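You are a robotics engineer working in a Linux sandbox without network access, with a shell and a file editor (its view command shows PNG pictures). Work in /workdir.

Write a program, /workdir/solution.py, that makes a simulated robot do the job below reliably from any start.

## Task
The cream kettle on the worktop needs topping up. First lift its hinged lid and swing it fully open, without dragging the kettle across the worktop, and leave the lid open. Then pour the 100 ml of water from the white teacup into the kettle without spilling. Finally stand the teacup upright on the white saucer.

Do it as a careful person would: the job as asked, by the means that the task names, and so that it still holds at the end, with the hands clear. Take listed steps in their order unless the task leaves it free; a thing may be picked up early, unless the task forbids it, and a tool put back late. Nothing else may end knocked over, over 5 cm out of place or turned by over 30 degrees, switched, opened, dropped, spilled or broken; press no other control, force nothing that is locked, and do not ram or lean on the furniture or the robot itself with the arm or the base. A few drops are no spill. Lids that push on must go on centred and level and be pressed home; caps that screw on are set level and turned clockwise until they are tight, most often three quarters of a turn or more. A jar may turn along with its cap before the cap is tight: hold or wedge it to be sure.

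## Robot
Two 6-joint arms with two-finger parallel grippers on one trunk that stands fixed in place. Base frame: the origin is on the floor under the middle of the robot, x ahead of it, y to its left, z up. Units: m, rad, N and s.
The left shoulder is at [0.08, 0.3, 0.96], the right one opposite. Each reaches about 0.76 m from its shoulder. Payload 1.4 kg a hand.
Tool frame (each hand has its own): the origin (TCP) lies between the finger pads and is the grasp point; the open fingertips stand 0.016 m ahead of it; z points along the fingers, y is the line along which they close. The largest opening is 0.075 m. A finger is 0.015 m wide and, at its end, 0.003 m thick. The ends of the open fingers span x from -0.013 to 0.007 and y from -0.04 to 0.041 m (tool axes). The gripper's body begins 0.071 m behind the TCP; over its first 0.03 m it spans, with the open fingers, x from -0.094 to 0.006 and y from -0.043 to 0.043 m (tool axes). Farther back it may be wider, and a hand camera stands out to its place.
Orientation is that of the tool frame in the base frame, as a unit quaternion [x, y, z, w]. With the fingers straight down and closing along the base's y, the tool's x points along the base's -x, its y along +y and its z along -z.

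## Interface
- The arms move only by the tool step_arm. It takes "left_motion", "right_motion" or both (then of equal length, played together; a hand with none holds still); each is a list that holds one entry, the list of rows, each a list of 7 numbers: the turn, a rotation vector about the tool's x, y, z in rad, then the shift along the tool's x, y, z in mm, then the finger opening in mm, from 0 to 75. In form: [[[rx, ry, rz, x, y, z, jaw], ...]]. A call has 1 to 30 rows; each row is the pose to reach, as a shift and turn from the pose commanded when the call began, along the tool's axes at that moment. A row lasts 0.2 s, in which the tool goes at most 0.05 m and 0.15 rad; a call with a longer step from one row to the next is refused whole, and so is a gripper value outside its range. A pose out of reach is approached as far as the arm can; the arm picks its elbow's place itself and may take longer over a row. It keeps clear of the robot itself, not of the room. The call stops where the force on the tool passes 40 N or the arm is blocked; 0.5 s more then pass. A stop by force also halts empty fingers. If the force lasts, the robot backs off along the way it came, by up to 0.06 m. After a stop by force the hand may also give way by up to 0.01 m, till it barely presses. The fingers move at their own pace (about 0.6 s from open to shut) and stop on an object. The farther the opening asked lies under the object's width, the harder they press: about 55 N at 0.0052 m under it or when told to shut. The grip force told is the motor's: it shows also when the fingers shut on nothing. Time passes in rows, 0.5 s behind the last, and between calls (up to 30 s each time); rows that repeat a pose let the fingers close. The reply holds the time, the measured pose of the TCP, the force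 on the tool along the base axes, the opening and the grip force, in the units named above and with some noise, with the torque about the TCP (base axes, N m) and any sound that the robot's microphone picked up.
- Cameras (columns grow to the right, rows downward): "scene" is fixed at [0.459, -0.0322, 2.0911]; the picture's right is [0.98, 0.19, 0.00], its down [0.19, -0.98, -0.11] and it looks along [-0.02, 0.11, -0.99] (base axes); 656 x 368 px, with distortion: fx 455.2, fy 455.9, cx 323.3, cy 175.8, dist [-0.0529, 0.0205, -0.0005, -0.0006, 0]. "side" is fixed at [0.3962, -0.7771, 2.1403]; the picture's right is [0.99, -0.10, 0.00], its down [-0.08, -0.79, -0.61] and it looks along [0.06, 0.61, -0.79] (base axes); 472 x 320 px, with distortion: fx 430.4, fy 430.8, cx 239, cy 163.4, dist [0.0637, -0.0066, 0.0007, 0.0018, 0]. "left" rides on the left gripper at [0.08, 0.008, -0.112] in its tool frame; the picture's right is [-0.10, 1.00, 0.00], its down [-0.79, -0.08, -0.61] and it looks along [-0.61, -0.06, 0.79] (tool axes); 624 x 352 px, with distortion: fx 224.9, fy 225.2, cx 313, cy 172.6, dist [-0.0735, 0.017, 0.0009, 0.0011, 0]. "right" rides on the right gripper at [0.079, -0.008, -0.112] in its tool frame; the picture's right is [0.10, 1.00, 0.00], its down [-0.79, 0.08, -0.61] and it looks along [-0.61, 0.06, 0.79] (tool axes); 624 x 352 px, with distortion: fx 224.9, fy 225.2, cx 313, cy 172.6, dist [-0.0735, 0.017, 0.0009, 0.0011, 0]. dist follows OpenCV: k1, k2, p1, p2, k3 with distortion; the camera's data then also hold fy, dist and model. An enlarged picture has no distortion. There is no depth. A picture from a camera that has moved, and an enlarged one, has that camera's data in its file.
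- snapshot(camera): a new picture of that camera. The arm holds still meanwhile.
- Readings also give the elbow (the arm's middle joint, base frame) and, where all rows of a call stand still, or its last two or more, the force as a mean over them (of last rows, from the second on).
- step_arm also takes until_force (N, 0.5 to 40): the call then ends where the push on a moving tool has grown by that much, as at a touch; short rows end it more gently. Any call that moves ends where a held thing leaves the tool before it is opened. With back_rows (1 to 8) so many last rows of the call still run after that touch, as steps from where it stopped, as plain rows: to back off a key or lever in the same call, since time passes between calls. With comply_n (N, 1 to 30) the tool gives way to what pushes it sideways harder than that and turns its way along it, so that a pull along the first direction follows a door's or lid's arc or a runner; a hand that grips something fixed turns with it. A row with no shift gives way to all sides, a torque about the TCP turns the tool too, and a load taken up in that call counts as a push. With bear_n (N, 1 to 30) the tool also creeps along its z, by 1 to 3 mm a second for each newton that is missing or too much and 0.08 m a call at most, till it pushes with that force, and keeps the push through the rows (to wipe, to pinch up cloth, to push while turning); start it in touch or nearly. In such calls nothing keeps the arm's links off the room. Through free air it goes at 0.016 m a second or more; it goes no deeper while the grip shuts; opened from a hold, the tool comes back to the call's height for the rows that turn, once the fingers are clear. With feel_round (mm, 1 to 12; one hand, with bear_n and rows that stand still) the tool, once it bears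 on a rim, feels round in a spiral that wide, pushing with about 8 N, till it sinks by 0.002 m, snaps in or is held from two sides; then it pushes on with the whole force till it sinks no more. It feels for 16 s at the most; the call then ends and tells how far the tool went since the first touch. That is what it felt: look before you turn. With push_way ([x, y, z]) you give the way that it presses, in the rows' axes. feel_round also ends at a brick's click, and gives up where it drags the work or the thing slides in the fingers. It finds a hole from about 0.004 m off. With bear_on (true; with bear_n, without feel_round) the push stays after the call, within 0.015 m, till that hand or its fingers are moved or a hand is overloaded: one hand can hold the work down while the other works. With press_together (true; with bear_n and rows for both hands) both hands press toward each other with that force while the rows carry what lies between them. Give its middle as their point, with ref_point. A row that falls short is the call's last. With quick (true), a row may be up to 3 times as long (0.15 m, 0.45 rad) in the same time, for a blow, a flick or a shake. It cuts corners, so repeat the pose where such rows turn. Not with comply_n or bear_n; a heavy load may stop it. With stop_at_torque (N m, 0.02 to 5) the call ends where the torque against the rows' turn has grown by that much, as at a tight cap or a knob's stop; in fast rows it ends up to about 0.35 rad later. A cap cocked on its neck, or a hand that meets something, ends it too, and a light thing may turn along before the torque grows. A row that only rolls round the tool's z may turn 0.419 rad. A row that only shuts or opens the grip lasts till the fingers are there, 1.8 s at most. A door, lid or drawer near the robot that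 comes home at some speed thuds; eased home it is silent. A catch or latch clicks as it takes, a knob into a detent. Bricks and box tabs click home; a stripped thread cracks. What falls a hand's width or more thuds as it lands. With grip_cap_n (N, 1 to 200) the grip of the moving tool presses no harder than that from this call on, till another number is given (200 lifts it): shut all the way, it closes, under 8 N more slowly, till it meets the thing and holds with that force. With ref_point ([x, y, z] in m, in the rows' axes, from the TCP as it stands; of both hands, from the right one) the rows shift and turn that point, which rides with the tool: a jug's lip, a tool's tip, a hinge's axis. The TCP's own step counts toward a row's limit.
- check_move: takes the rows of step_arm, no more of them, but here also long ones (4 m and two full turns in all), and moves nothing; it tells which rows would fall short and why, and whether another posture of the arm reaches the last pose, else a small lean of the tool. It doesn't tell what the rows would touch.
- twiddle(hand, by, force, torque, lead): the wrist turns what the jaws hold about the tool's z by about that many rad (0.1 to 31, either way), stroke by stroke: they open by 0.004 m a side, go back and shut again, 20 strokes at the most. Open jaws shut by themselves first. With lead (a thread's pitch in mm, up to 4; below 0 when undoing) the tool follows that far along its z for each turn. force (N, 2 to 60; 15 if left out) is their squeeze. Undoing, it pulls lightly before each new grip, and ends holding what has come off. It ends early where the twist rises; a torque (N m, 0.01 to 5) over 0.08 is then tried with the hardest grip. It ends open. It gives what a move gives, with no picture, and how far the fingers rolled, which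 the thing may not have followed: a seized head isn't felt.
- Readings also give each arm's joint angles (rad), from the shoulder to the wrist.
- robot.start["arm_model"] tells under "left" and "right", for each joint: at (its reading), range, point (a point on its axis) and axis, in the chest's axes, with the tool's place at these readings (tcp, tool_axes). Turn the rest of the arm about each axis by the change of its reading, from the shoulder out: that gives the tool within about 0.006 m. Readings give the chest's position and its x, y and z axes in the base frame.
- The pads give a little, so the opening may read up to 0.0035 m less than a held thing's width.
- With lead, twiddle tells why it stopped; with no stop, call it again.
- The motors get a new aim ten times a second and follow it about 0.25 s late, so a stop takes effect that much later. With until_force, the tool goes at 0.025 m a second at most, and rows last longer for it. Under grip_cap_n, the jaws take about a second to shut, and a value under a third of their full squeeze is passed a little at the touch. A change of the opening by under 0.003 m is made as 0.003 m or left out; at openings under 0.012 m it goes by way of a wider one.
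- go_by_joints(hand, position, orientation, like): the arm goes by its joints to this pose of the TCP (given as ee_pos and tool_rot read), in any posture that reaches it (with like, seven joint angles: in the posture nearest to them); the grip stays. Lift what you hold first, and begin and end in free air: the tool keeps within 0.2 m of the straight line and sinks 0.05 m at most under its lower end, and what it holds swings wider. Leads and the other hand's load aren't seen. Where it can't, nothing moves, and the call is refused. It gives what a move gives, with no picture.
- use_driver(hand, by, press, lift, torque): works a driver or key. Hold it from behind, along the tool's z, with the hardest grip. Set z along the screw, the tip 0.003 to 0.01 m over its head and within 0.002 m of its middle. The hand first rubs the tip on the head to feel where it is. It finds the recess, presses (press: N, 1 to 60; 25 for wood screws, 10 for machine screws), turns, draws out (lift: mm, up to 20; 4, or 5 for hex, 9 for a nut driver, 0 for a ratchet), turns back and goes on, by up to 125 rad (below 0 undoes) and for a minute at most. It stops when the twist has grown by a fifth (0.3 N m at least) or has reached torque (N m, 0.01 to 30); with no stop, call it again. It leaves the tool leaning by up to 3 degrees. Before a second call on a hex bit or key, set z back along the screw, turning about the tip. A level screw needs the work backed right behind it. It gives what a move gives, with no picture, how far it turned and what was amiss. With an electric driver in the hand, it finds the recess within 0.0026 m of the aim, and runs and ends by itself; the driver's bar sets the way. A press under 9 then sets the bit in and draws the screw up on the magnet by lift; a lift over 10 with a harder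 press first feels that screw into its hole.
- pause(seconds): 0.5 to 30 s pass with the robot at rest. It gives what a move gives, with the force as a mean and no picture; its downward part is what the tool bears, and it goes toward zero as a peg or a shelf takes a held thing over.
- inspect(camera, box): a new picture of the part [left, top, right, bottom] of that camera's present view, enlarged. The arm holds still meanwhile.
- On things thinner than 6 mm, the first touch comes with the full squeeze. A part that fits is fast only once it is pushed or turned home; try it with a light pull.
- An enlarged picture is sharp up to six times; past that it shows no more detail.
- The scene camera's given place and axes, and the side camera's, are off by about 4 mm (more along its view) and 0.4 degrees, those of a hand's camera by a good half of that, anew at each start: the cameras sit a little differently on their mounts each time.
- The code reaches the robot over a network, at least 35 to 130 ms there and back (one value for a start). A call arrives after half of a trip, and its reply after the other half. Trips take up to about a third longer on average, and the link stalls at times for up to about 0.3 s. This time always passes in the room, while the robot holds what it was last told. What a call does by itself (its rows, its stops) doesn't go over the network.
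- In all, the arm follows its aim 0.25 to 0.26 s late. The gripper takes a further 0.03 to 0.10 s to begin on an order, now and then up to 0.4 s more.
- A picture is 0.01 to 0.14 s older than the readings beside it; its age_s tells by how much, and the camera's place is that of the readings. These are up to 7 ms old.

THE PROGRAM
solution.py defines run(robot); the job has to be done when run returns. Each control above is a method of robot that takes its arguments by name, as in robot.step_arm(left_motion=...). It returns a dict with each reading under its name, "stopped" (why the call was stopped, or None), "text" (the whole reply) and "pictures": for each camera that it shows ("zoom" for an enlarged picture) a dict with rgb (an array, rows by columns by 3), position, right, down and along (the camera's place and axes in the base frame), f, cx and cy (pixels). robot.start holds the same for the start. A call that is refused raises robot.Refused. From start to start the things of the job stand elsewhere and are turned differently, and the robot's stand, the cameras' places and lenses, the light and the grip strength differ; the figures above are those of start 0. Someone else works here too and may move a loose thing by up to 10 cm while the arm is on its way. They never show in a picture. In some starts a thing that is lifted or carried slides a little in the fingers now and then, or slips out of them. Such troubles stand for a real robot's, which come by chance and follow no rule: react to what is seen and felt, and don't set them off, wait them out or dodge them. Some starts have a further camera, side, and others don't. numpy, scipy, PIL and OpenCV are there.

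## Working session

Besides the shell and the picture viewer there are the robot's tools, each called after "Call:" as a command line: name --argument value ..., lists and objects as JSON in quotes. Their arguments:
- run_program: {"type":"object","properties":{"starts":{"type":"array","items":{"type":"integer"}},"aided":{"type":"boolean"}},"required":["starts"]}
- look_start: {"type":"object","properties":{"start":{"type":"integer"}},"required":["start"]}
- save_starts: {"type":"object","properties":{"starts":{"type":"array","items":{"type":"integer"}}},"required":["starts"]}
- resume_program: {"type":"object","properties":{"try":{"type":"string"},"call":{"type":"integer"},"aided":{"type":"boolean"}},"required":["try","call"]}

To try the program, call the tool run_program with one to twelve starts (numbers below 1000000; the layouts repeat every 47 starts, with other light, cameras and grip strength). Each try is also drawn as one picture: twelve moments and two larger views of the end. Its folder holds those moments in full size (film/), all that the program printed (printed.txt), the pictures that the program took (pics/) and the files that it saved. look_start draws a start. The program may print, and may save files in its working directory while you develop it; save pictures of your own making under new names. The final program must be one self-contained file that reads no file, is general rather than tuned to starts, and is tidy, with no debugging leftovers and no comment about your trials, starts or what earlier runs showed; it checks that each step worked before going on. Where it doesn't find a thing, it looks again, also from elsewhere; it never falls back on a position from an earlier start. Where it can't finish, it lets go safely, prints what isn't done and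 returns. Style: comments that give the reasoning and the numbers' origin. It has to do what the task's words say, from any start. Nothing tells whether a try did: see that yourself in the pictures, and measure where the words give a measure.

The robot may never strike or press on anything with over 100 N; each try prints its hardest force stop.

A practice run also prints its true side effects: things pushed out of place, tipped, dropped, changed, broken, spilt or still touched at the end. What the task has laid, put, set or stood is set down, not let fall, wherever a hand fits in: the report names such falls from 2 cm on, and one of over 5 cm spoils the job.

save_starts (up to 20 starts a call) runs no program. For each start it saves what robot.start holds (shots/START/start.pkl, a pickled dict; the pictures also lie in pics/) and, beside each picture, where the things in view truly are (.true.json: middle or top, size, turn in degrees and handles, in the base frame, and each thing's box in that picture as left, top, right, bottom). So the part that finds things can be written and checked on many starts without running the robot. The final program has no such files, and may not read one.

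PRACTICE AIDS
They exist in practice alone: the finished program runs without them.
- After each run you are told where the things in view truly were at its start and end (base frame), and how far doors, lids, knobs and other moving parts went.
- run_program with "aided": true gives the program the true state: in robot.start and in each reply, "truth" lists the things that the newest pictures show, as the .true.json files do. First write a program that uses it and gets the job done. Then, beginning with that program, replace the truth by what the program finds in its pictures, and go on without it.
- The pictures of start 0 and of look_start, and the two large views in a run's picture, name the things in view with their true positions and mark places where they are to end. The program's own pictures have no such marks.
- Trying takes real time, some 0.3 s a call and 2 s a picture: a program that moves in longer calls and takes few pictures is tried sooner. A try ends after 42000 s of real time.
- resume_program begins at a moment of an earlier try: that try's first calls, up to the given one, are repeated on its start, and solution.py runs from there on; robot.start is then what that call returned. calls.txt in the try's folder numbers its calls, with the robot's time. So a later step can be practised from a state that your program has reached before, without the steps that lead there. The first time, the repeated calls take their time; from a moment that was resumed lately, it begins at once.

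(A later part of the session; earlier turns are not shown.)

```bash
cd /workdir && cat src/e_rig.py src/f_scout.py
```

```text
# ---------------------------------------------------------------------------- the robot

# N m for 1 rad, from how far each joint gave way under the forces that the robot reported.
JOINT_STIFFNESS = np.array([80.0, 80.0, 80.0, 10.0, 10.0, 10.0])


class Setback(Exception):
    """A step didn't work; the message says why."""


class Rig:
    """The robot's calls, in terms of joint paths, true poses and pictures."""

    def __init__(self, robot):
        self.robot, self.reading, self.sight = robot, robot.start, Sight()
        self.jaw = {hand: JAW_OPEN for hand in SIDE}
        self.fixed_cameras = [c for c in ("scene", "side") if c in robot.start["pictures"]]

    def joints(self, hand):
        return np.delete(np.array(self.reading[hand + "_joint angles"], float), 2)

    def tool(self, hand):
        return self.sight.arm(hand, self.joints(hand))[0]

    def width(self, hand):
        return self.reading[hand + "_width"]

    def note(self, reply):
        if "left_joint angles" in reply and "right_joint angles" in reply:
            self.reading = reply
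        return reply

    def wrap(self, camera, data):
        return Picture(camera, data, {h: self.joints(h) for h in SIDE}, {h: self.width(h) for h in SIDE})

    def snapshot(self, camera):
        return self.wrap(camera, self.note(self.robot.snapshot(camera=camera))["pictures"][camera])

    def close_up(self, camera, point, radius):
        """A fixed camera's enlarged picture of a ball round point; None if that's out of its view."""
        whole = self.wrap(camera, self.robot.start["pictures"][camera])
        uv, depth = whole.pixels(self.sight.camera(whole), np.asarray(point)[None])
        half = radius * whole.focal[0] / depth[0]
        if not whole.inside(uv[0], 0):
            return None
        box = np.r_[np.maximum(uv[0] - half, 0), np.minimum(uv[0] + half, whole.size)]
        reply = self.note(self.robot.inspect(camera=camera, box=[int(round(v)) for v in box]))
        return self.wrap(camera, reply["pictures"]["zoom"])

    def send(self, moves, **options):
        """moves gives each hand's poses and the pose from which they count. Rows count from the last
        command, so counting from the measured pose keeps the lead that sag and friction need."""
        for hand, (poses, origin) in moves.items():
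            steps = inverse(origin) @ poses
            jaw = np.full(len(steps), 1000 * self.jaw[hand])
            options[hand + "_motion"] = [np.c_[to_vector(steps[:, :3, :3]), 1000 * steps[:, :3, 3], jaw].tolist()]
        stopped = self.note(self.robot.step_arm(**options))["stopped"]
        if stopped:
            raise Setback("the arm stopped (%s)" % stopped)

    def follow(self, hand, path, speed=0.2, spin=0.6, start=None):
        """Run along a joint path from start, or from where the arm is, easing in and out."""
        path = np.r_[[self.joints(hand) if start is None else start], path]
        poses = forward(hand, path)[0]
        distance, angle = gap(poses[:-1], poses[1:])
        clock = np.r_[0, np.cumsum(np.maximum(distance / speed, angle / spin) + 1e-6)]
        # Rows last 0.2 s; the pace rises over the first three of a call and falls over its last three.
        calls = int(clock[-1] / 0.2 / 26) + 1
        count = int(np.ceil(clock[-1] / calls / 0.2)) + 3
        pace = np.minimum(np.minimum(np.arange(1, count + 1), np.arange(count, 0, -1)), 4.0)
        origin = poses[0]
        for call in range(calls):
            times = (call + np.cumsum(pace) / pace.sum()) * clock[-1] / calls
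            rows = forward(hand, np.stack([np.interp(times, clock, joint) for joint in path.T], -1))[0]
            self.send({hand: (rows, origin)})
            origin = rows[-1]

    def readings(self, hand, poses):
        q, space = self.sight.readings_for(hand, poses)
        if space.min() < -0.3:
            raise Setback("the %s arm can't reach that far" % hand)
        return q

    def glide(self, hand, pose, speed=0.06, spin=0.35):
        """Go straight to a true tool pose."""
        self.follow(hand, self.readings(hand, between(self.tool(hand), pose, 12)[1:]), speed, spin)

    def settle(self, hand, pose, within=0.0015, tries=4):
        """Friction leaves the tool some millimetres short; ask for the rest until it is there."""
        for _ in range(tries):
            distance, angle = gap(self.tool(hand), pose)
            if distance < within and angle < deg(2):
                break
            self.glide(hand, pose)

    def lead(self, hand, force, at=None):
        """How far the joints' command has to lead for the hand to exert a force through the point at.
        Leading in the joints, unlike along the force, adds no sideways push and no twist."""
        q = self.joints(hand)
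        tool, nudged = forward(hand, q)[0], forward(hand, q + 1e-6 * np.eye(6))[0]
        slopes = np.c_[nudged[:, :3, 3] - tool[:3, 3], to_vector(nudged[:, :3, :3] @ tool[:3, :3].T)] / 1e-6
        torque = np.zeros(3) if at is None else np.cross(at - self.tool(hand)[:3, 3], force)
        return slopes @ np.r_[force, torque] / JOINT_STIFFNESS

    def lean(self, hand, force):
        self.follow(hand, np.linspace(0, 1, 8)[1:, None] * self.lead(hand, force) + self.joints(hand), 0.05, 0.3)

    def set_jaw(self, hand, jaw):
        if jaw != self.jaw[hand]:
            self.jaw[hand] = jaw
            self.send({hand: (np.tile(np.eye(4), (6, 1, 1)), np.eye(4))})


# ---------------------------------------------------------------------------- finding and reaching

WORK_AREA = (0.33, -0.58), (0.84, 0.56)     # the part of the worktop that the arms can serve
HEIGHT = {"kettle": 0.2, "cup": CUP_TOP, "saucer": SAUCER_TOP}
EXTENT = {"kettle": 0.17, "cup": 0.09, "saucer": 0.11}
# Least share of a thing's outline that has to lie on edges; white on white shows weaker ones.
SUPPORT = {"kettle": 0.42, "lid": 0.4, "cup": 0.3, "saucer": 0.3}
LEAST_OUTLINE = 60      # pixels


class Scout(Rig):
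    """Finds the things, keeps checking on them, and brings a hand to them."""

    def __init__(self, robot):
        super().__init__(robot)
        self.edge = None
        self.way_out = dict.fromkeys(SIDE)      # opening, shift and force that free a hand from its work

    def room(self, hand):
        return Room(self.sight, hand, self.edge, self.joints(other(hand)), self.jaw[other(hand)])

    # ---- looking

    def accept(self, picture, thing, others=()):
        """Take a picture into the estimate if it shows thing where that is believed to be. Gives None
        if too little of it is in view to tell. The other things help where they fit, too."""
        things = [thing] + [t for t in others if t != thing]
        while True:
            mean, cov, support = self.sight.fit(picture, things)
            misfits = [t for t in things[1:] if support[t][1] >= LEAST_OUTLINE and support[t][0] < SUPPORT[t]]
            share, length = support[thing]
            if not misfits and (share >= SUPPORT[thing] or len(things) == 1):
                break
            things = [t for t in things if t not in misfits] if misfits else [thing]
        if length < LEAST_OUTLINE:
            return None
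        if share >= SUPPORT[thing]:
            self.sight.mean, self.sight.cov = mean, cov
        return share >= SUPPORT[thing]

    def close_ups(self, thing):
        for camera in self.fixed_cameras:
            picture = self.close_up(camera, self.sight.pose(thing)[:3, 3] + HEIGHT[thing] / 2 * Z, EXTENT[thing])
            if picture:
                yield picture

    def confirm(self, thing, fresh=False):
        """Whether the fixed cameras' enlarged pictures show a standing thing where it is believed to be."""
        seen = False
        for picture in self.close_ups(thing):
            if fresh and not seen:
                # The cup's handle is too small to make out in a whole picture.
                spot = self.sight.pose(thing)[:2, 3]
                pose = self.sight.search(picture, thing, spot - 0.02, spot + 0.02, count=1)[0][1]
                self.sight.put(thing, pose, six(0.008, 0, 0, 0.1))
            verdict = self.accept(picture, thing)
            if verdict is False and not seen:
                return False
            seen = seen or bool(verdict)
        return seen

    def overviews(self):
        """Whole pictures: of the fixed cameras, then of each free hand from over the worktop's front."""
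        for camera in self.fixed_cameras * 2:
            yield self.snapshot(camera)
        for hand, side in SIDE.items():
            if hand != self.sight.holder:
                for azimuth in (0.3, -0.6):
                    self.follow(hand, np.linspace(self.joints(hand), self.readings(hand, frame(
                        aim(azimuth * side, 1.1, 0), [0.3, 0.33 * side, 1.24])), 20))
                    picture = self.snapshot(hand)
                    self.follow(hand, np.linspace(self.joints(hand), PARK[hand], 20))
                    yield picture

    def find(self, thing, full=False):
        """Make sure where a standing thing is, and search for it if it isn't where it was."""
        if thing in self.sight.base:
            self.sight.loosen(thing, six(0.002, 0, 0, 0.03))
            if self.confirm(thing):
                return
        for picture in self.overviews():
            for _, pose in self.sight.search(picture, thing, *WORK_AREA, full=full):
                self.sight.put(thing, pose, six(0.03 if picture.camera in SIDE else 0.01, 0, 0, 0.1))
                if self.confirm(thing, fresh=True) or (picture.camera in SIDE and self.accept(picture, thing)):
                    return
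        raise Setback("the %s wasn't found" % thing)

    def watch(self, hand, thing, needed=True):
        """Correct the estimate by the hand's own view of the thing that it is coming to."""
        self.sight.loosen(thing, six(0.0015, 0, 0, 0.02))
        verdict = self.accept(self.snapshot(hand), thing, self.sight.base)
        if verdict is False or (needed and not verdict):
            raise Setback("the %s isn't where it was" % thing)

    # ---- moving

    def route(self, hand, goal):
        """Joint path to a tool pose, with the cup if the hand holds it."""
        if self.sight.holder == hand:
            held = self.sight.pose("cup")
            path = cup_route(self.room(hand), held, self.tool(hand) @ held, goal @ held)
        else:
            path = free_route(self.room(hand), self.joints(hand), self.readings(hand, goal), self.jaw[hand])
        if path is None:
            raise Setback("the %s arm found no free way" % hand)
        return path

    def travel(self, hand, goal, look):
        """Go to the pose that goal() gives, with a look from a hand's breadth away and one on arrival."""
        # Water sloshes little at 0.1 m/s.
        pace = (0.1, 0.35) if self.sight.holder == hand else (0.18, 0.6)
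        for short in (0.22, 0.09):
            path = self.route(hand, goal())
            far = np.flatnonzero(gap(self.sight.arm(hand, path)[0], goal())[0] > short)
            if len(far) > 3:
                self.follow(hand, path[:far[-1] + 1], *pace)
                look(False)
        self.follow(hand, self.route(hand, goal()), 0.08, 0.35)
        look(True)
        self.settle(hand, goal(), within=0.004)

    def reach(self, hand, thing, start, goal, jaw):
        """Bring the hand by way of start to goal, both in the thing's frame."""
        self.set_jaw(hand, jaw)
        self.travel(hand, lambda: self.sight.pose(thing) @ start, lambda needed: self.watch(hand, thing, needed))
        self.way_out[hand] = (jaw, self.sight.pose(thing)[:3, :3] @ (start - goal)[:3, 3], None)
        for pose in between(start, goal, 8)[[2, 5]]:
            self.settle(hand, self.sight.pose(thing) @ pose, within=0.003, tries=2)
            self.watch(hand, thing)
        self.settle(hand, self.sight.pose(thing) @ goal, tries=5)
        if gap(self.tool(hand), self.sight.pose(thing) @ goal)[0] > 0.006:
            raise Setback("the %s hand didn't get to the %s" % (hand, thing))

    def leave(self, hand):
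        """Let go, and back off the way that the hand came."""
        if self.way_out[hand]:
            (jaw, way, force), self.way_out[hand] = self.way_out[hand], None
            if force is not None:
                self.lean(hand, force)
            self.set_jaw(hand, jaw)
            self.settle(hand, shift(way) @ self.tool(hand), within=0.01, tries=2)

    def park(self, hand):
        self.leave(hand)
        if np.abs(self.joints(hand) - PARK[hand]).max() > 0.25:
            self.follow(hand, self.route(hand, self.sight.arm(hand, PARK[hand])[0]))

    # ---- getting started

    def survey(self):
        """Clear the cameras' view, find everything, and let each hand learn its errors from the kettle."""
        if self.edge is None:
            for hand in SIDE:
                if self.tool(hand)[2, 3] < WORKTOP + 0.09:
                    self.glide(hand, shift([-0.02, 0, 0.1]) @ self.tool(hand), speed=0.15)
                self.follow(hand, np.linspace(self.joints(hand), PARK[hand], 20))
        for thing in ("kettle", "saucer", "cup"):
            self.find(thing, full=thing == "cup")
        edges = (self.sight.front_edge(self.snapshot(camera)) for camera in self.fixed_cameras)
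        self.edge = next((edge for edge in edges if edge is not None), None)
        if self.edge is None:
            raise Setback("the worktop's edge wasn't found")
        for hand, side in SIDE.items():
            # From two sides, and twice as far off as an uncorrected hand may be wrong.
            for axes, place in ((aim(-0.5 * side, 0.8, -0.6 * side), [-0.16, 0.1 * side, 0.29]),
                                (aim(-0.5 * side, 0.6, 0), [-0.2, 0.22 * side, 0.21])):
                self.follow(hand, self.route(hand, frame(axes, self.sight.pose("kettle")[:3, 3] + place)))
                self.watch(hand, "kettle")
            self.park(hand)
```

```bash
cd /workdir && cat src/b_sight.py
```

```text
# ---------------------------------------------------------------------------- seeing
# A thing is drawn as convex parts: (frame it rides on, tone, points). Its outline in a picture is
# where the tone changes, and a fit moves that outline onto the picture's edges. PLAIN parts (the
# shiny spout and inside) and HIDDEN ones (the robot) only cover what lies behind them.

DARK, CREAM, WHITE, PLAIN, HIDDEN = 1, 2, 3, 4, 5


def model_parts():
    """For each thing, its round parts and those that tell how it is turned."""
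    dome = turned(LID_PROFILE)
    cut = dome[:, 0] < LID_FRONT
    dome[cut, 2] = np.minimum(dome[cut, 2], 0.2005)
    dome[cut, 0] = LID_FRONT
    head = turned([(0.009, -KNOB_HALF), (KNOB_R, -0.002), (KNOB_R, 0.002), (0.009, KNOB_HALF)], 24, KNOB)
    stem = turned([(0.005, -0.014), (0.005, -KNOB_HALF)], 12, KNOB)
    paddle = block((-0.0127, 0.0127), (-0.0127, 0.0127), (-0.002, 0.002)) @ rot(Z, -SWITCH_YAW) + SWITCH
    spout = np.array([SPOUT_TIP, [LID_FRONT, 0.04, KETTLE_TOP], [LID_FRONT, -0.04, KETTLE_TOP], [-0.06, 0, 0.17]])
    body = turned([(0.0776, KETTLE_FOOT), (0.0771, 0.03), (0.0687, 0.11), (KETTLE_TOP_R, KETTLE_TOP)])
    foot = turned([(KETTLE_FOOT_R - 0.0004, 0.0), (KETTLE_FOOT_R, KETTLE_FOOT)])
    saucer = turned([(0.04, 0.0), (SAUCER_R, SAUCER_TOP - 0.0015), (SAUCER_R, SAUCER_TOP - 0.0005)], 64)
    cup_bar = [CUP_HANDLE_R, CUP_HANDLE_HALF_WIDTH, CUP_HANDLE_R]
    round_parts = {"kettle": [("kettle", DARK, foot), ("kettle", CREAM, body), ("lid", DARK, dome)],
                   "cup": [("cup", WHITE, turned(CUP_PROFILE))],
                   "saucer": [("saucer", WHITE, saucer)]}
    mouth = turned([(0.052, KETTLE_TOP + 0.0005)])
    others = {"kettle": [("kettle", PLAIN, spout), ("kettle", PLAIN, mouth), ("kettle", DARK, paddle),
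                         ("lid", DARK, head), ("lid", DARK, stem)]
              + [("kettle", DARK, rod(a, b, KETTLE_HANDLE_R)) for a, b in zip(KETTLE_HANDLE, KETTLE_HANDLE[1:])],
              "cup": [("cup", WHITE, rod(a, b, cup_bar)) for a, b in zip(CUP_HANDLE, CUP_HANDLE[1:])],
              "saucer": []}
    return round_parts, {thing: round_parts[thing] + others[thing] for thing in others}


ROUND_PARTS, PARTS = model_parts()


def gripper_parts(jaw):
    """The gripper's convex parts in its tool frame, as measured in pictures."""
    parts = [block((-0.094, 0.006), (-0.043, 0.043), (-0.085, -0.062)),
             rod(np.array([-0.044, 0, -0.1]), np.array([-0.044, 0, -0.17]), 0.03)]
    for s in (1, -1):
        finger = np.concatenate([block((-0.009, 0.007), (0.0, 0.003), (0.017,)),
                                 block((-0.094, 0.007), (0.0, 0.026), (-0.05, -0.066))])
        parts.append((finger + [0, jaw / 2, 0]) * [1, s, 1])
    return parts


class Picture:
    """One picture with its camera's data and the readings of that moment."""

    def __init__(self, camera, data, joints, jaws):
        self.camera, self.joints, self.jaws = camera, joints, jaws
        self.pose = frame(np.array([data["right"], data["down"], data["along"]]).T, data["position"])
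        self.focal = np.array([data["f"], data.get("fy", data["f"])])
        self.centre = np.array([data["cx"], data["cy"]])
        self.dist = np.asarray(data.get("dist", np.zeros(5)), float)
        self.lab = cv2.cvtColor(np.asarray(data["rgb"], np.float32) / 255, cv2.COLOR_RGB2Lab)
        self.size = np.array(self.lab.shape[1::-1])
        # Worktop and walls fill most of any view, and the dark parts have under half their lightness.
        light = cv2.GaussianBlur(self.lab[..., 0], (0, 0), 0.8)
        self.paleness = np.clip((light / np.percentile(light, 80) - 0.5) / 0.2, 0, 1)[..., None]
        self.slopes = {}

    def pixels(self, pose, points):
        """Where points appear with the camera at pose (OpenCV's lens model), and their depth."""
        local = (points - pose[:3, 3]) @ pose[:3, :3]
        xy = local[..., :2] / np.maximum(local[..., 2:], 0.01)
        x, y = xy[..., 0], xy[..., 1]
        k1, k2, p1, p2, k3 = self.dist
        r2 = np.minimum(x * x + y * y, 4.0)     # the polynomial holds only within the field of view
        gain = 1 + r2 * (k1 + r2 * (k2 + r2 * k3))
        bent = np.stack([x * gain + 2 * p1 * x * y + p2 * (r2 + 2 * x * x),
                         y * gain + 2 * p2 * x * y + p1 * (r2 + 2 * y * y)], -1)
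        return bent * self.focal + self.centre, local[..., 2]

    def inside(self, uv, border=3):
        return ((uv >= border) & (uv <= self.size - 1 - border)).all(-1)

    def at(self, image, uv):
        """An image's values at uv, interpolated."""
        flat = uv.reshape(-1, 2).astype(np.float32)
        count = len(flat)
        flat = np.resize(flat, (count // 1024 + 1, 1024, 2))    # remap takes maps of limited width
        values = cv2.remap(image, flat, None, cv2.INTER_LINEAR, borderMode=cv2.BORDER_REPLICATE)
        return values.reshape(-1, image.shape[2])[:count].reshape(uv.shape[:-1] + image.shape[2:])

    def slope(self, blur):
        """Gradients of lightness and of yellowness, in units of the picture's own grain."""
        if blur not in self.slopes:
            layers = []
            for channel, least in ((0, 0.12), (2, 0.1)):
                smooth = cv2.GaussianBlur(self.lab[..., channel], (0, 0), blur)
                pair = np.stack(np.gradient(smooth)[::-1], -1)
                layers.append(pair / max(2 * np.percentile(np.abs(pair), 40), least / blur))
            self.slopes[blur] = np.concatenate(layers, -1).astype(np.float32)
        return self.slopes[blur]

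    def edge(self, uv, normal, tone, blur):
        """Strength of the edge that a part of this tone would make at uv, less what runs across it."""
        g = self.at(self.slope(blur), uv)
        light = g[..., 0] * normal[..., 0] + g[..., 1] * normal[..., 1]
        yellow = g[..., 2] * normal[..., 0] + g[..., 3] * normal[..., 1]
        across = np.abs(g[..., 0] * normal[..., 1] - g[..., 1] * normal[..., 0])
        strength = np.where(tone == DARK, (light - across) / 4,
                            np.where(tone == CREAM, -yellow, np.abs(light) - 2 * across))
        return np.maximum(strength, 0)

    def shade_fits(self, uv, normal, tone, blur):
        """From 0 to 1: whether it is as dark or as pale just inside the outline as the tone asks."""
        pale = self.at(self.paleness, uv - (1 + blur) * normal)[..., 0]
        return np.where(tone == DARK, 1 - 0.8 * pale, 0.2 + 0.8 * pale)

    def agreement(self, uv, normal, tone, blur):
        """From 0 to 1 for each outline point; capped, so that one hard edge can't outvote the rest."""
        strength = self.edge(uv, normal, tone, blur)
        return strength / (strength + 2.0) * self.shade_fits(uv, normal, tone, blur) * self.inside(uv)


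class Outline:
    """The visible outline of some parts: the frame each point rides on, its place there, its look."""

    def __init__(self, picture, camera, frames, parts, hidden=(), spacing=4.0):
        layers = [(name, tone, points, carry(frames[name], points)) for name, tone, points in parts]
        layers += [("", HIDDEN, None, points) for points in hidden]
        eye = camera[:3, 3]

        def distance(layer):
            # Parts stacked on one axis hide each other in the order of their height from the eye.
            points = layer[3]
            level = np.clip(eye[2], points[:, 2].min(), points[:, 2].max())
            return np.linalg.norm(np.r_[points[:, :2].mean(0), level] - eye)

        layers.sort(key=distance, reverse=True)
        labels = np.full(picture.size[::-1], -1, np.int16)
        drawn = []
        for index, (name, tone, points, world) in enumerate(layers):
            uv, depth = picture.pixels(camera, world)
            ahead = depth > 0.015
            if ahead.sum() < 3 or (tone != HIDDEN and not ahead.all()):
                continue
            uv = np.clip(uv[ahead], -2000, 2000)
            hull = cv2.convexHull(uv.astype(np.float32), returnPoints=False)[:, 0]
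            cv2.fillConvexPoly(labels, np.round(uv[hull] * 8).astype(np.int32), index, shift=3)
            if tone >= PLAIN:
                cv2.polylines(labels, [np.round(uv[hull]).astype(np.int32)], True, index, 4)
                continue
            ends = np.r_[hull, hull[0]]
            run = np.r_[0, np.cumsum(np.linalg.norm(np.diff(uv[ends], axis=0), axis=1))]
            steps = np.arange(0, run[-1], max(spacing, run[-1] / 150))
            local = np.stack([np.interp(steps, run, points[ends, k]) for k in range(3)], -1)
            way = unit(np.diff(uv[ends], axis=0))[np.searchsorted(run, steps, "right") - 1]
            drawn.append((index, name, tone, local, np.stack([way[:, 1], -way[:, 0]], -1)))

        self.labels, self.size = labels, picture.size
        self.tones = np.array([layer[1] for layer in layers] + [0])
        self.owners = np.array([layer[0] for layer in layers] + [""])
        columns = [(np.zeros(0, "U6"), np.zeros(0, int), np.zeros((0, 3)), np.zeros((0, 2)))]
        for index, name, tone, local, normal in drawn:
            uv = picture.pixels(camera, carry(frames[name], local))[0]
            within, beyond = self.label(uv - 1.5 * normal), self.label(uv + 2 * normal)
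            behind = self.tones[beyond]
            shows = picture.inside(uv) & (within == index) & (behind < PLAIN)
            shows &= (behind != tone) | ((tone == WHITE) & (self.owners[beyond] != name))
            shows &= behind != DARK
            count = shows.sum()
            columns.append((np.full(count, name), np.full(count, tone), local[shows], normal[shows]))
        self.rides, self.tone, self.local, self.normal = (np.concatenate(c) for c in zip(*columns))

    def label(self, uv):
        spot = np.clip(np.round(uv).astype(int), 0, self.size - 1)
        return self.labels[spot[..., 1], spot[..., 0]]

    def of(self, thing):
        return (self.rides == thing) | ((self.rides == "lid") & (thing == "kettle"))

    def points(self, frames):
        world = np.empty_like(self.local)
        for name in set(self.rides):
            mine = self.rides == name
            world[mine] = carry(frames[name], self.local[mine])
        return world


def six(across, up, lean, turn):
    """Spreads of a pose: level shift, upward shift, lean and turn about the upright."""
    return np.array([across, across, up, lean, lean, turn])


class Sight:
    """An iterated Kalman filter over the things' poses and the errors of the arms and cameras."""

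    # Constant joint offsets, a shift at the arm's foot and one at the tool, and the elbow's sag
    # explain the hands' true poses to about 2 mm and 0.35 degrees; "play" stands for the rest and
    # fades as the arm moves on. The cameras' spreads are those that the robot's description gives.
    PLAY = deg([0.15, 0.15, 0.2, 0.3, 0.3, 0.3])
    ARM_SPREADS = {"joints": deg([0.8, 1.0, 2.2, 3.5, 2.2, 3.0]), "foot": np.full(3, 0.012),
                   "tool": np.full(3, 0.004), "sag": deg([1.0]), "play": PLAY,
                   "mount": six(0.0015, 0.002, deg(0.25), deg(0.25))}
    FIXED_CAMERA = six(0.004, 0.007, deg(0.4), deg(0.4))

    def __init__(self):
        spreads = {thing: np.full(6, 1e-4) for thing in PARTS}
        spreads["lid"] = np.array([1e-3])
        spreads.update({camera: self.FIXED_CAMERA for camera in ("scene", "side")})
        spreads.update({(hand, k): v for hand in SIDE for k, v in self.ARM_SPREADS.items()})
        ends = np.cumsum([len(v) for v in spreads.values()])
        self.slot = {k: np.arange(e - len(v), e) for (k, v), e in zip(spreads.items(), ends)}
        self.mean = np.zeros(ends[-1])
        self.cov = np.diag(np.concatenate(list(spreads.values())) ** 2)
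        self.base = {}          # the pose from which each known thing's six numbers count
        self.holder = None      # the hand whose tool frame carries the cup's base pose
        self.seen_at = {}
        self.random = np.random.default_rng(0)

    # ---- what is known

    def reset(self, key, spread, value=0.0):
        i = self.slot[key]
        self.cov[i, :] = self.cov[:, i] = 0.0
        self.cov[i, i], self.mean[i] = np.square(spread), value

    def loosen(self, key, spread):
        i = self.slot[key]
        self.cov[i, i] += np.square(spread)

    def put(self, thing, pose, spread, holder=None):
        self.base[thing] = pose
        self.reset(thing, np.maximum(spread, 1e-4))
        if thing == "cup":
            self.holder = holder

    def spread(self, key):
        return np.sqrt(self.cov.diagonal()[self.slot[key]])

    @property
    def lid(self):
        return float(self.mean[self.slot["lid"]][0])

    def pose(self, thing, x=None):
        """A thing's pose in the base frame; for a held cup, in the holder's tool frame."""
        return self.base[thing] @ small_pose((self.mean if x is None else x)[self.slot[thing]])

    def offsets(self, hand, q, x):
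        # The sag goes with the forearm's lever about the elbow.
        error = x[self.slot[hand, "joints"]] + x[self.slot[hand, "play"]] + np.zeros_like(q)
        error[..., 2] += x[self.slot[hand, "sag"]][0] * np.sin(q[..., 1] + q[..., 2] - FOREARM_BEND)
        return error

    def arm(self, hand, q, x=None):
        """Like forward(), but where the arm truly is at these joint readings."""
        x = self.mean if x is None else x
        tool, joints, axis = forward(hand, q + self.offsets(hand, q, x))
        foot = x[self.slot[hand, "foot"]]
        return shift(foot) @ tool @ shift(x[self.slot[hand, "tool"]]), joints + foot, axis

    def readings_for(self, hand, T):
        """Like solve(), but the joint readings at which the tool truly has these poses."""
        x = self.mean
        q = solve(hand, shift(-x[self.slot[hand, "foot"]]) @ T @ shift(-x[self.slot[hand, "tool"]]))
        readings = q[0] - self.offsets(hand, q[0], x)
        room = np.minimum(readings - JOINT_LOW, JOINT_HIGH - readings).min(-1)
        return readings, np.minimum(np.minimum(room, q[1]), readings[..., 2] - FOREARM_BEND - LEAST_ELBOW)

    def frames(self, joints, x=None):
        x = self.mean if x is None else x
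        frames = {thing: self.pose(thing, x) for thing in self.base}
        if "kettle" in frames:
            frames["lid"] = frames["kettle"] @ lid_swing(x[self.slot["lid"]][0])
        if self.holder:
            frames["cup"] = self.arm(self.holder, joints[self.holder], x)[0] @ frames["cup"]
        return frames

    def camera(self, picture, x=None):
        x, name = self.mean if x is None else x, picture.camera
        if name not in SIDE:
            return picture.pose @ small_pose(x[self.slot[name]])
        q = picture.joints[name]
        mount = inverse(forward(name, q)[0]) @ picture.pose @ small_pose(x[self.slot[name, "mount"]])
        return self.arm(name, q, x)[0] @ mount

    def robot_parts(self, picture):
        parts = []
        for hand in SIDE:
            tool, joints, _ = self.arm(hand, picture.joints[hand])
            parts += [carry(tool, part) for part in gripper_parts(picture.jaws[hand])]
            if hand != picture.camera:
                parts += [rod(a, b, 0.045) for a, b in zip(joints, joints[1:])]
        return parts

    # ---- fitting

    def fade_play(self, picture):
        for hand in SIDE:
            q, i = picture.joints[hand], self.slot[hand, "play"]
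            kept = np.exp(-np.linalg.norm(q - self.seen_at.get(hand, q)) / 0.8)
            self.mean[i] *= kept
            self.cov[i, :] *= kept
            self.cov[:, i] *= kept
            self.cov[i, i] += (1 - kept ** 2) * self.PLAY ** 2
            self.seen_at[hand] = q

    def fit(self, picture, things):
        """Fit these things to a picture. Gives the new mean and covariance, and for each thing the
        share of its visible outline that lies on edges, with that outline's length in pixels."""
        self.fade_play(picture)
        named = list(things) + ["lid"] * ("kettle" in things)
        keys = named + [picture.camera] * (picture.camera not in SIDE)
        for hand in sorted({picture.camera, self.holder if "cup" in things else None} & set(SIDE)):
            keys += [(hand, k) for k in self.ARM_SPREADS]
        active = np.concatenate([self.slot[k] for k in keys])
        prior = self.cov[np.ix_(active, active)]
        stiffness = np.linalg.inv(prior)
        gain = self.cov[:, active] @ stiffness
        hidden = self.robot_parts(picture)
        parts = [p for thing in things for p in PARTS[thing]]
        parts += [(n, PLAIN, p) for thing in self.base if thing not in things for n, _, p in PARTS[thing]]

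        def linearise(change, spacing):
            x = self.mean + gain @ change
            outline = Outline(picture, self.camera(picture, x), self.frames(picture.joints, x), parts, hidden, spacing)

            def where(x):
                return picture.pixels(self.camera(picture, x), outline.points(self.frames(picture.joints, x)))

            uv, depth = where(x)
            slopes = [(where(x + 1e-5 * (np.arange(len(x)) == i))[0] - uv) / 1e-5 for i in active]
            return outline, uv, picture.focal[0] / np.maximum(depth, 0.02) / 1000, np.stack(slopes, -1)

        # Coarse to fine: random draws from what is still possible, scored on blurred edges.
        change, cloud, nothing = np.zeros(len(active)), prior, (self.mean, self.cov, {t: (0.0, 0) for t in named})
        for blur, draws in ((4.0, 4000), (2.5, 2000), (1.5, 1000), (1.0, 600)):
            outline, uv, _, J = linearise(change, 6.0)
            if len(uv) < 10:
                return nothing
            tried = self.random.standard_normal((draws, len(active))) @ np.linalg.cholesky(cloud).T
            tried[0] = 0.0
            moved = uv + (tried @ J.reshape(-1, len(active)).T).reshape(draws, -1, 2)
            cost = (((change + tried) @ stiffness) * (change + tried)).sum(1)
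            score = picture.agreement(moved, outline.normal, outline.tone, blur).sum(1)
            along = np.einsum("pi,pij->pj", outline.normal, J)
            pinned = np.linalg.inv(stiffness + 2 * along.T @ along / len(uv) / blur ** 2)
            # Only the part of the best draw that shows in the picture is kept; the rest is chance.
            shows = along.T @ along
            change = np.linalg.solve(stiffness + shows, shows @ (change + tried[np.argmax(score - 0.1 * cost)]))
            cloud = (pinned + pinned.T) / 2

        # Then Gauss-Newton on the nearest edge along each point's normal. A point is good to half
        # a pixel or half a millimetre, and the errors of neighbouring points go together.
        for reach in (4.0, 3.0, 2.0, 2.0):
            outline, uv, per_mm, J = linearise(change, 4.0)
            if len(uv) < 10:
                return nothing
            noise = np.maximum(0.6, 0.5 * per_mm)
            offsets = noise[:, None] * np.linspace(-1.5, 1.5, 25) * reach
            normal, tone = outline.normal[:, None], outline.tone[:, None]
            strength = picture.edge(uv[:, None] + offsets[..., None] * normal, normal, tone, 0.8)
            peak = strength.argmax(1)
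            miss = offsets[np.arange(len(uv)), peak]
            found = (peak > 0) & (peak < 24) & (strength.max(1) > 1.5)
            found &= picture.shade_fits(uv, outline.normal, outline.tone, 1.0) > 0.3
            along = np.einsum("pi,pij->pj", outline.normal, J)
            step = np.zeros(len(active))
            for _ in range(4):
                weight = found / (1 + ((miss - along @ step) / noise) ** 2) / noise ** 2 / 6
                information = stiffness + along.T @ (weight[:, None] * along)
                step = np.linalg.solve(information, along.T @ (weight * miss) - stiffness @ change)
            change = change + step
        found &= np.abs(miss - along @ step) < 2 * noise
        cov = self.cov - gain @ (prior - np.linalg.inv(information)) @ gain.T
        support = {t: (found[outline.of(t)].sum() / max(outline.of(t).sum(), 1), 4 * outline.of(t).sum())
                   for t in named}
        self.last = (outline, found)
        return self.mean + gain @ change, (cov + cov.T) / 2, support

    # ---- searching

    def water(self, picture, places):
        """How much greener (Lab units) than its rim the inside of a cup at these places looks:
        3 to 6 with water in it, about 0 without. It needs a view from well above."""
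        camera = self.camera(picture)
        inside, rim = (picture.at(picture.lab, picture.pixels(camera, places[:, None] + turned([ring], 12))[0])
                       for ring in ((0.012, 0.045), (CUP_R, CUP_TOP)))
        return np.median(rim[..., 1], 1) - np.median(inside[..., 1], 1)

    def front_edge(self, picture):
        """x of the worktop's front edge: the first line across a view from above on the way from the
        things to the robot. The worktop's grain makes steps of up to 2 Lab units, the edge 9 or more."""
        nearest = min(self.pose(thing)[0, 3] for thing in self.base)
        xs, ys = np.arange(nearest, nearest - 0.4, -0.002), np.arange(-0.3, 0.3, 0.005)
        uv = picture.pixels(self.camera(picture), block(xs, ys, (WORKTOP,)))[0].reshape(len(xs), len(ys), 2)
        lab = cv2.blur(picture.at(picture.lab, uv), (5, 1))
        steps = np.median(np.linalg.norm(lab[4:] - lab[:-4], axis=-1) * picture.inside(uv[4:]), axis=1)
        first = np.argmax(steps > 4.0)
        return xs[2 + first + np.argmax(steps[first:first + 4])] if steps[first] > 4.0 else None

    def search(self, picture, thing, low, high, count=3, full=False):
        """The likeliest poses of a standing thing between two corners, best first, with scores."""
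        camera, frames = self.camera(picture), self.frames(picture.joints)
        hidden = self.robot_parts(picture)
        hidden += [carry(frames[n], p) for other in self.base if other != thing and other != "saucer"
                   for n, _, p in PARTS[other]]

        def scores(x, y, yaw, parts, shifts, blur):
            own = {thing: standing(x, y, yaw), "lid": standing(x, y, yaw) @ lid_swing(self.lid)}
            outline = Outline(picture, camera, own, parts, (), 4.0)
            if len(outline.local) < 10:
                return np.zeros(len(shifts))
            pick = np.linspace(0, len(outline.local) - 1, min(len(outline.local), 200)).astype(int)
            uv = picture.pixels(camera, outline.points(own)[pick] + shifts[:, None])[0]
            seen = picture.inside(uv) & (cover.label(uv) < 0)
            votes = picture.agreement(uv, outline.normal[pick], outline.tone[pick], blur) * seen
            # What is hidden neither counts for a place nor fully against it.
            share = votes.sum(1) / (0.5 * seen.sum(1) + 0.5 * len(pick))
            if full and picture.camera not in SIDE:
                share *= np.clip(self.water(picture, shifts + [x, y, WORKTOP]) / 2.0, 0.4, 1.0)
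            return share

        cover = Outline(picture, camera, {}, [], hidden)
        middle = np.r_[(np.asarray(low) + high) / 2, WORKTOP]
        per_m = picture.focal[0] / np.linalg.norm(middle - camera[:3, 3])
        pace, tile = 0.003, 0.12
        blur = float(np.clip(np.round(per_m * pace * 0.6, 1), 1.0, 3.0))
        round_parts = [p for p in ROUND_PARTS[thing] if p[0] != "lid" or self.lid < deg(10)]
        shifts = block(*[np.arange(-tile / 2, tile / 2, pace)] * 2, (0.0,))
        spots, marks = [], []
        for x, y in zip(*grid(*(np.arange(a + tile / 2, b + tile / 2, tile) for a, b in zip(low, high)))):
            spots.append(shifts[:, :2] + [x, y])
            marks.append(scores(x, y, 0.0, round_parts, shifts, blur))
        spots, marks = np.concatenate(spots), np.concatenate(marks)
        marks[(spots > high).any(1)] = 0.0
        results = []
        near = block(*[np.arange(-0.006, 0.0061, 0.0015)] * 2, (0.0,))
        yaws = deg(np.arange(0, 360, 6)) if len(PARTS[thing]) > 1 else [0.0]
        for _ in range(count):
            spot = spots[marks.argmax()]
            marks[np.linalg.norm(spots - spot, axis=1) < 0.025] = 0.0
            table = np.array([scores(*spot, yaw, PARTS[thing], near, blur) for yaw in yaws])
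            i, j = np.unravel_index(table.argmax(), table.shape)
            results.append((table[i, j], standing(*(spot + near[j, :2]), yaws[i])))
        return sorted(results, key=lambda result: -result[0])
```

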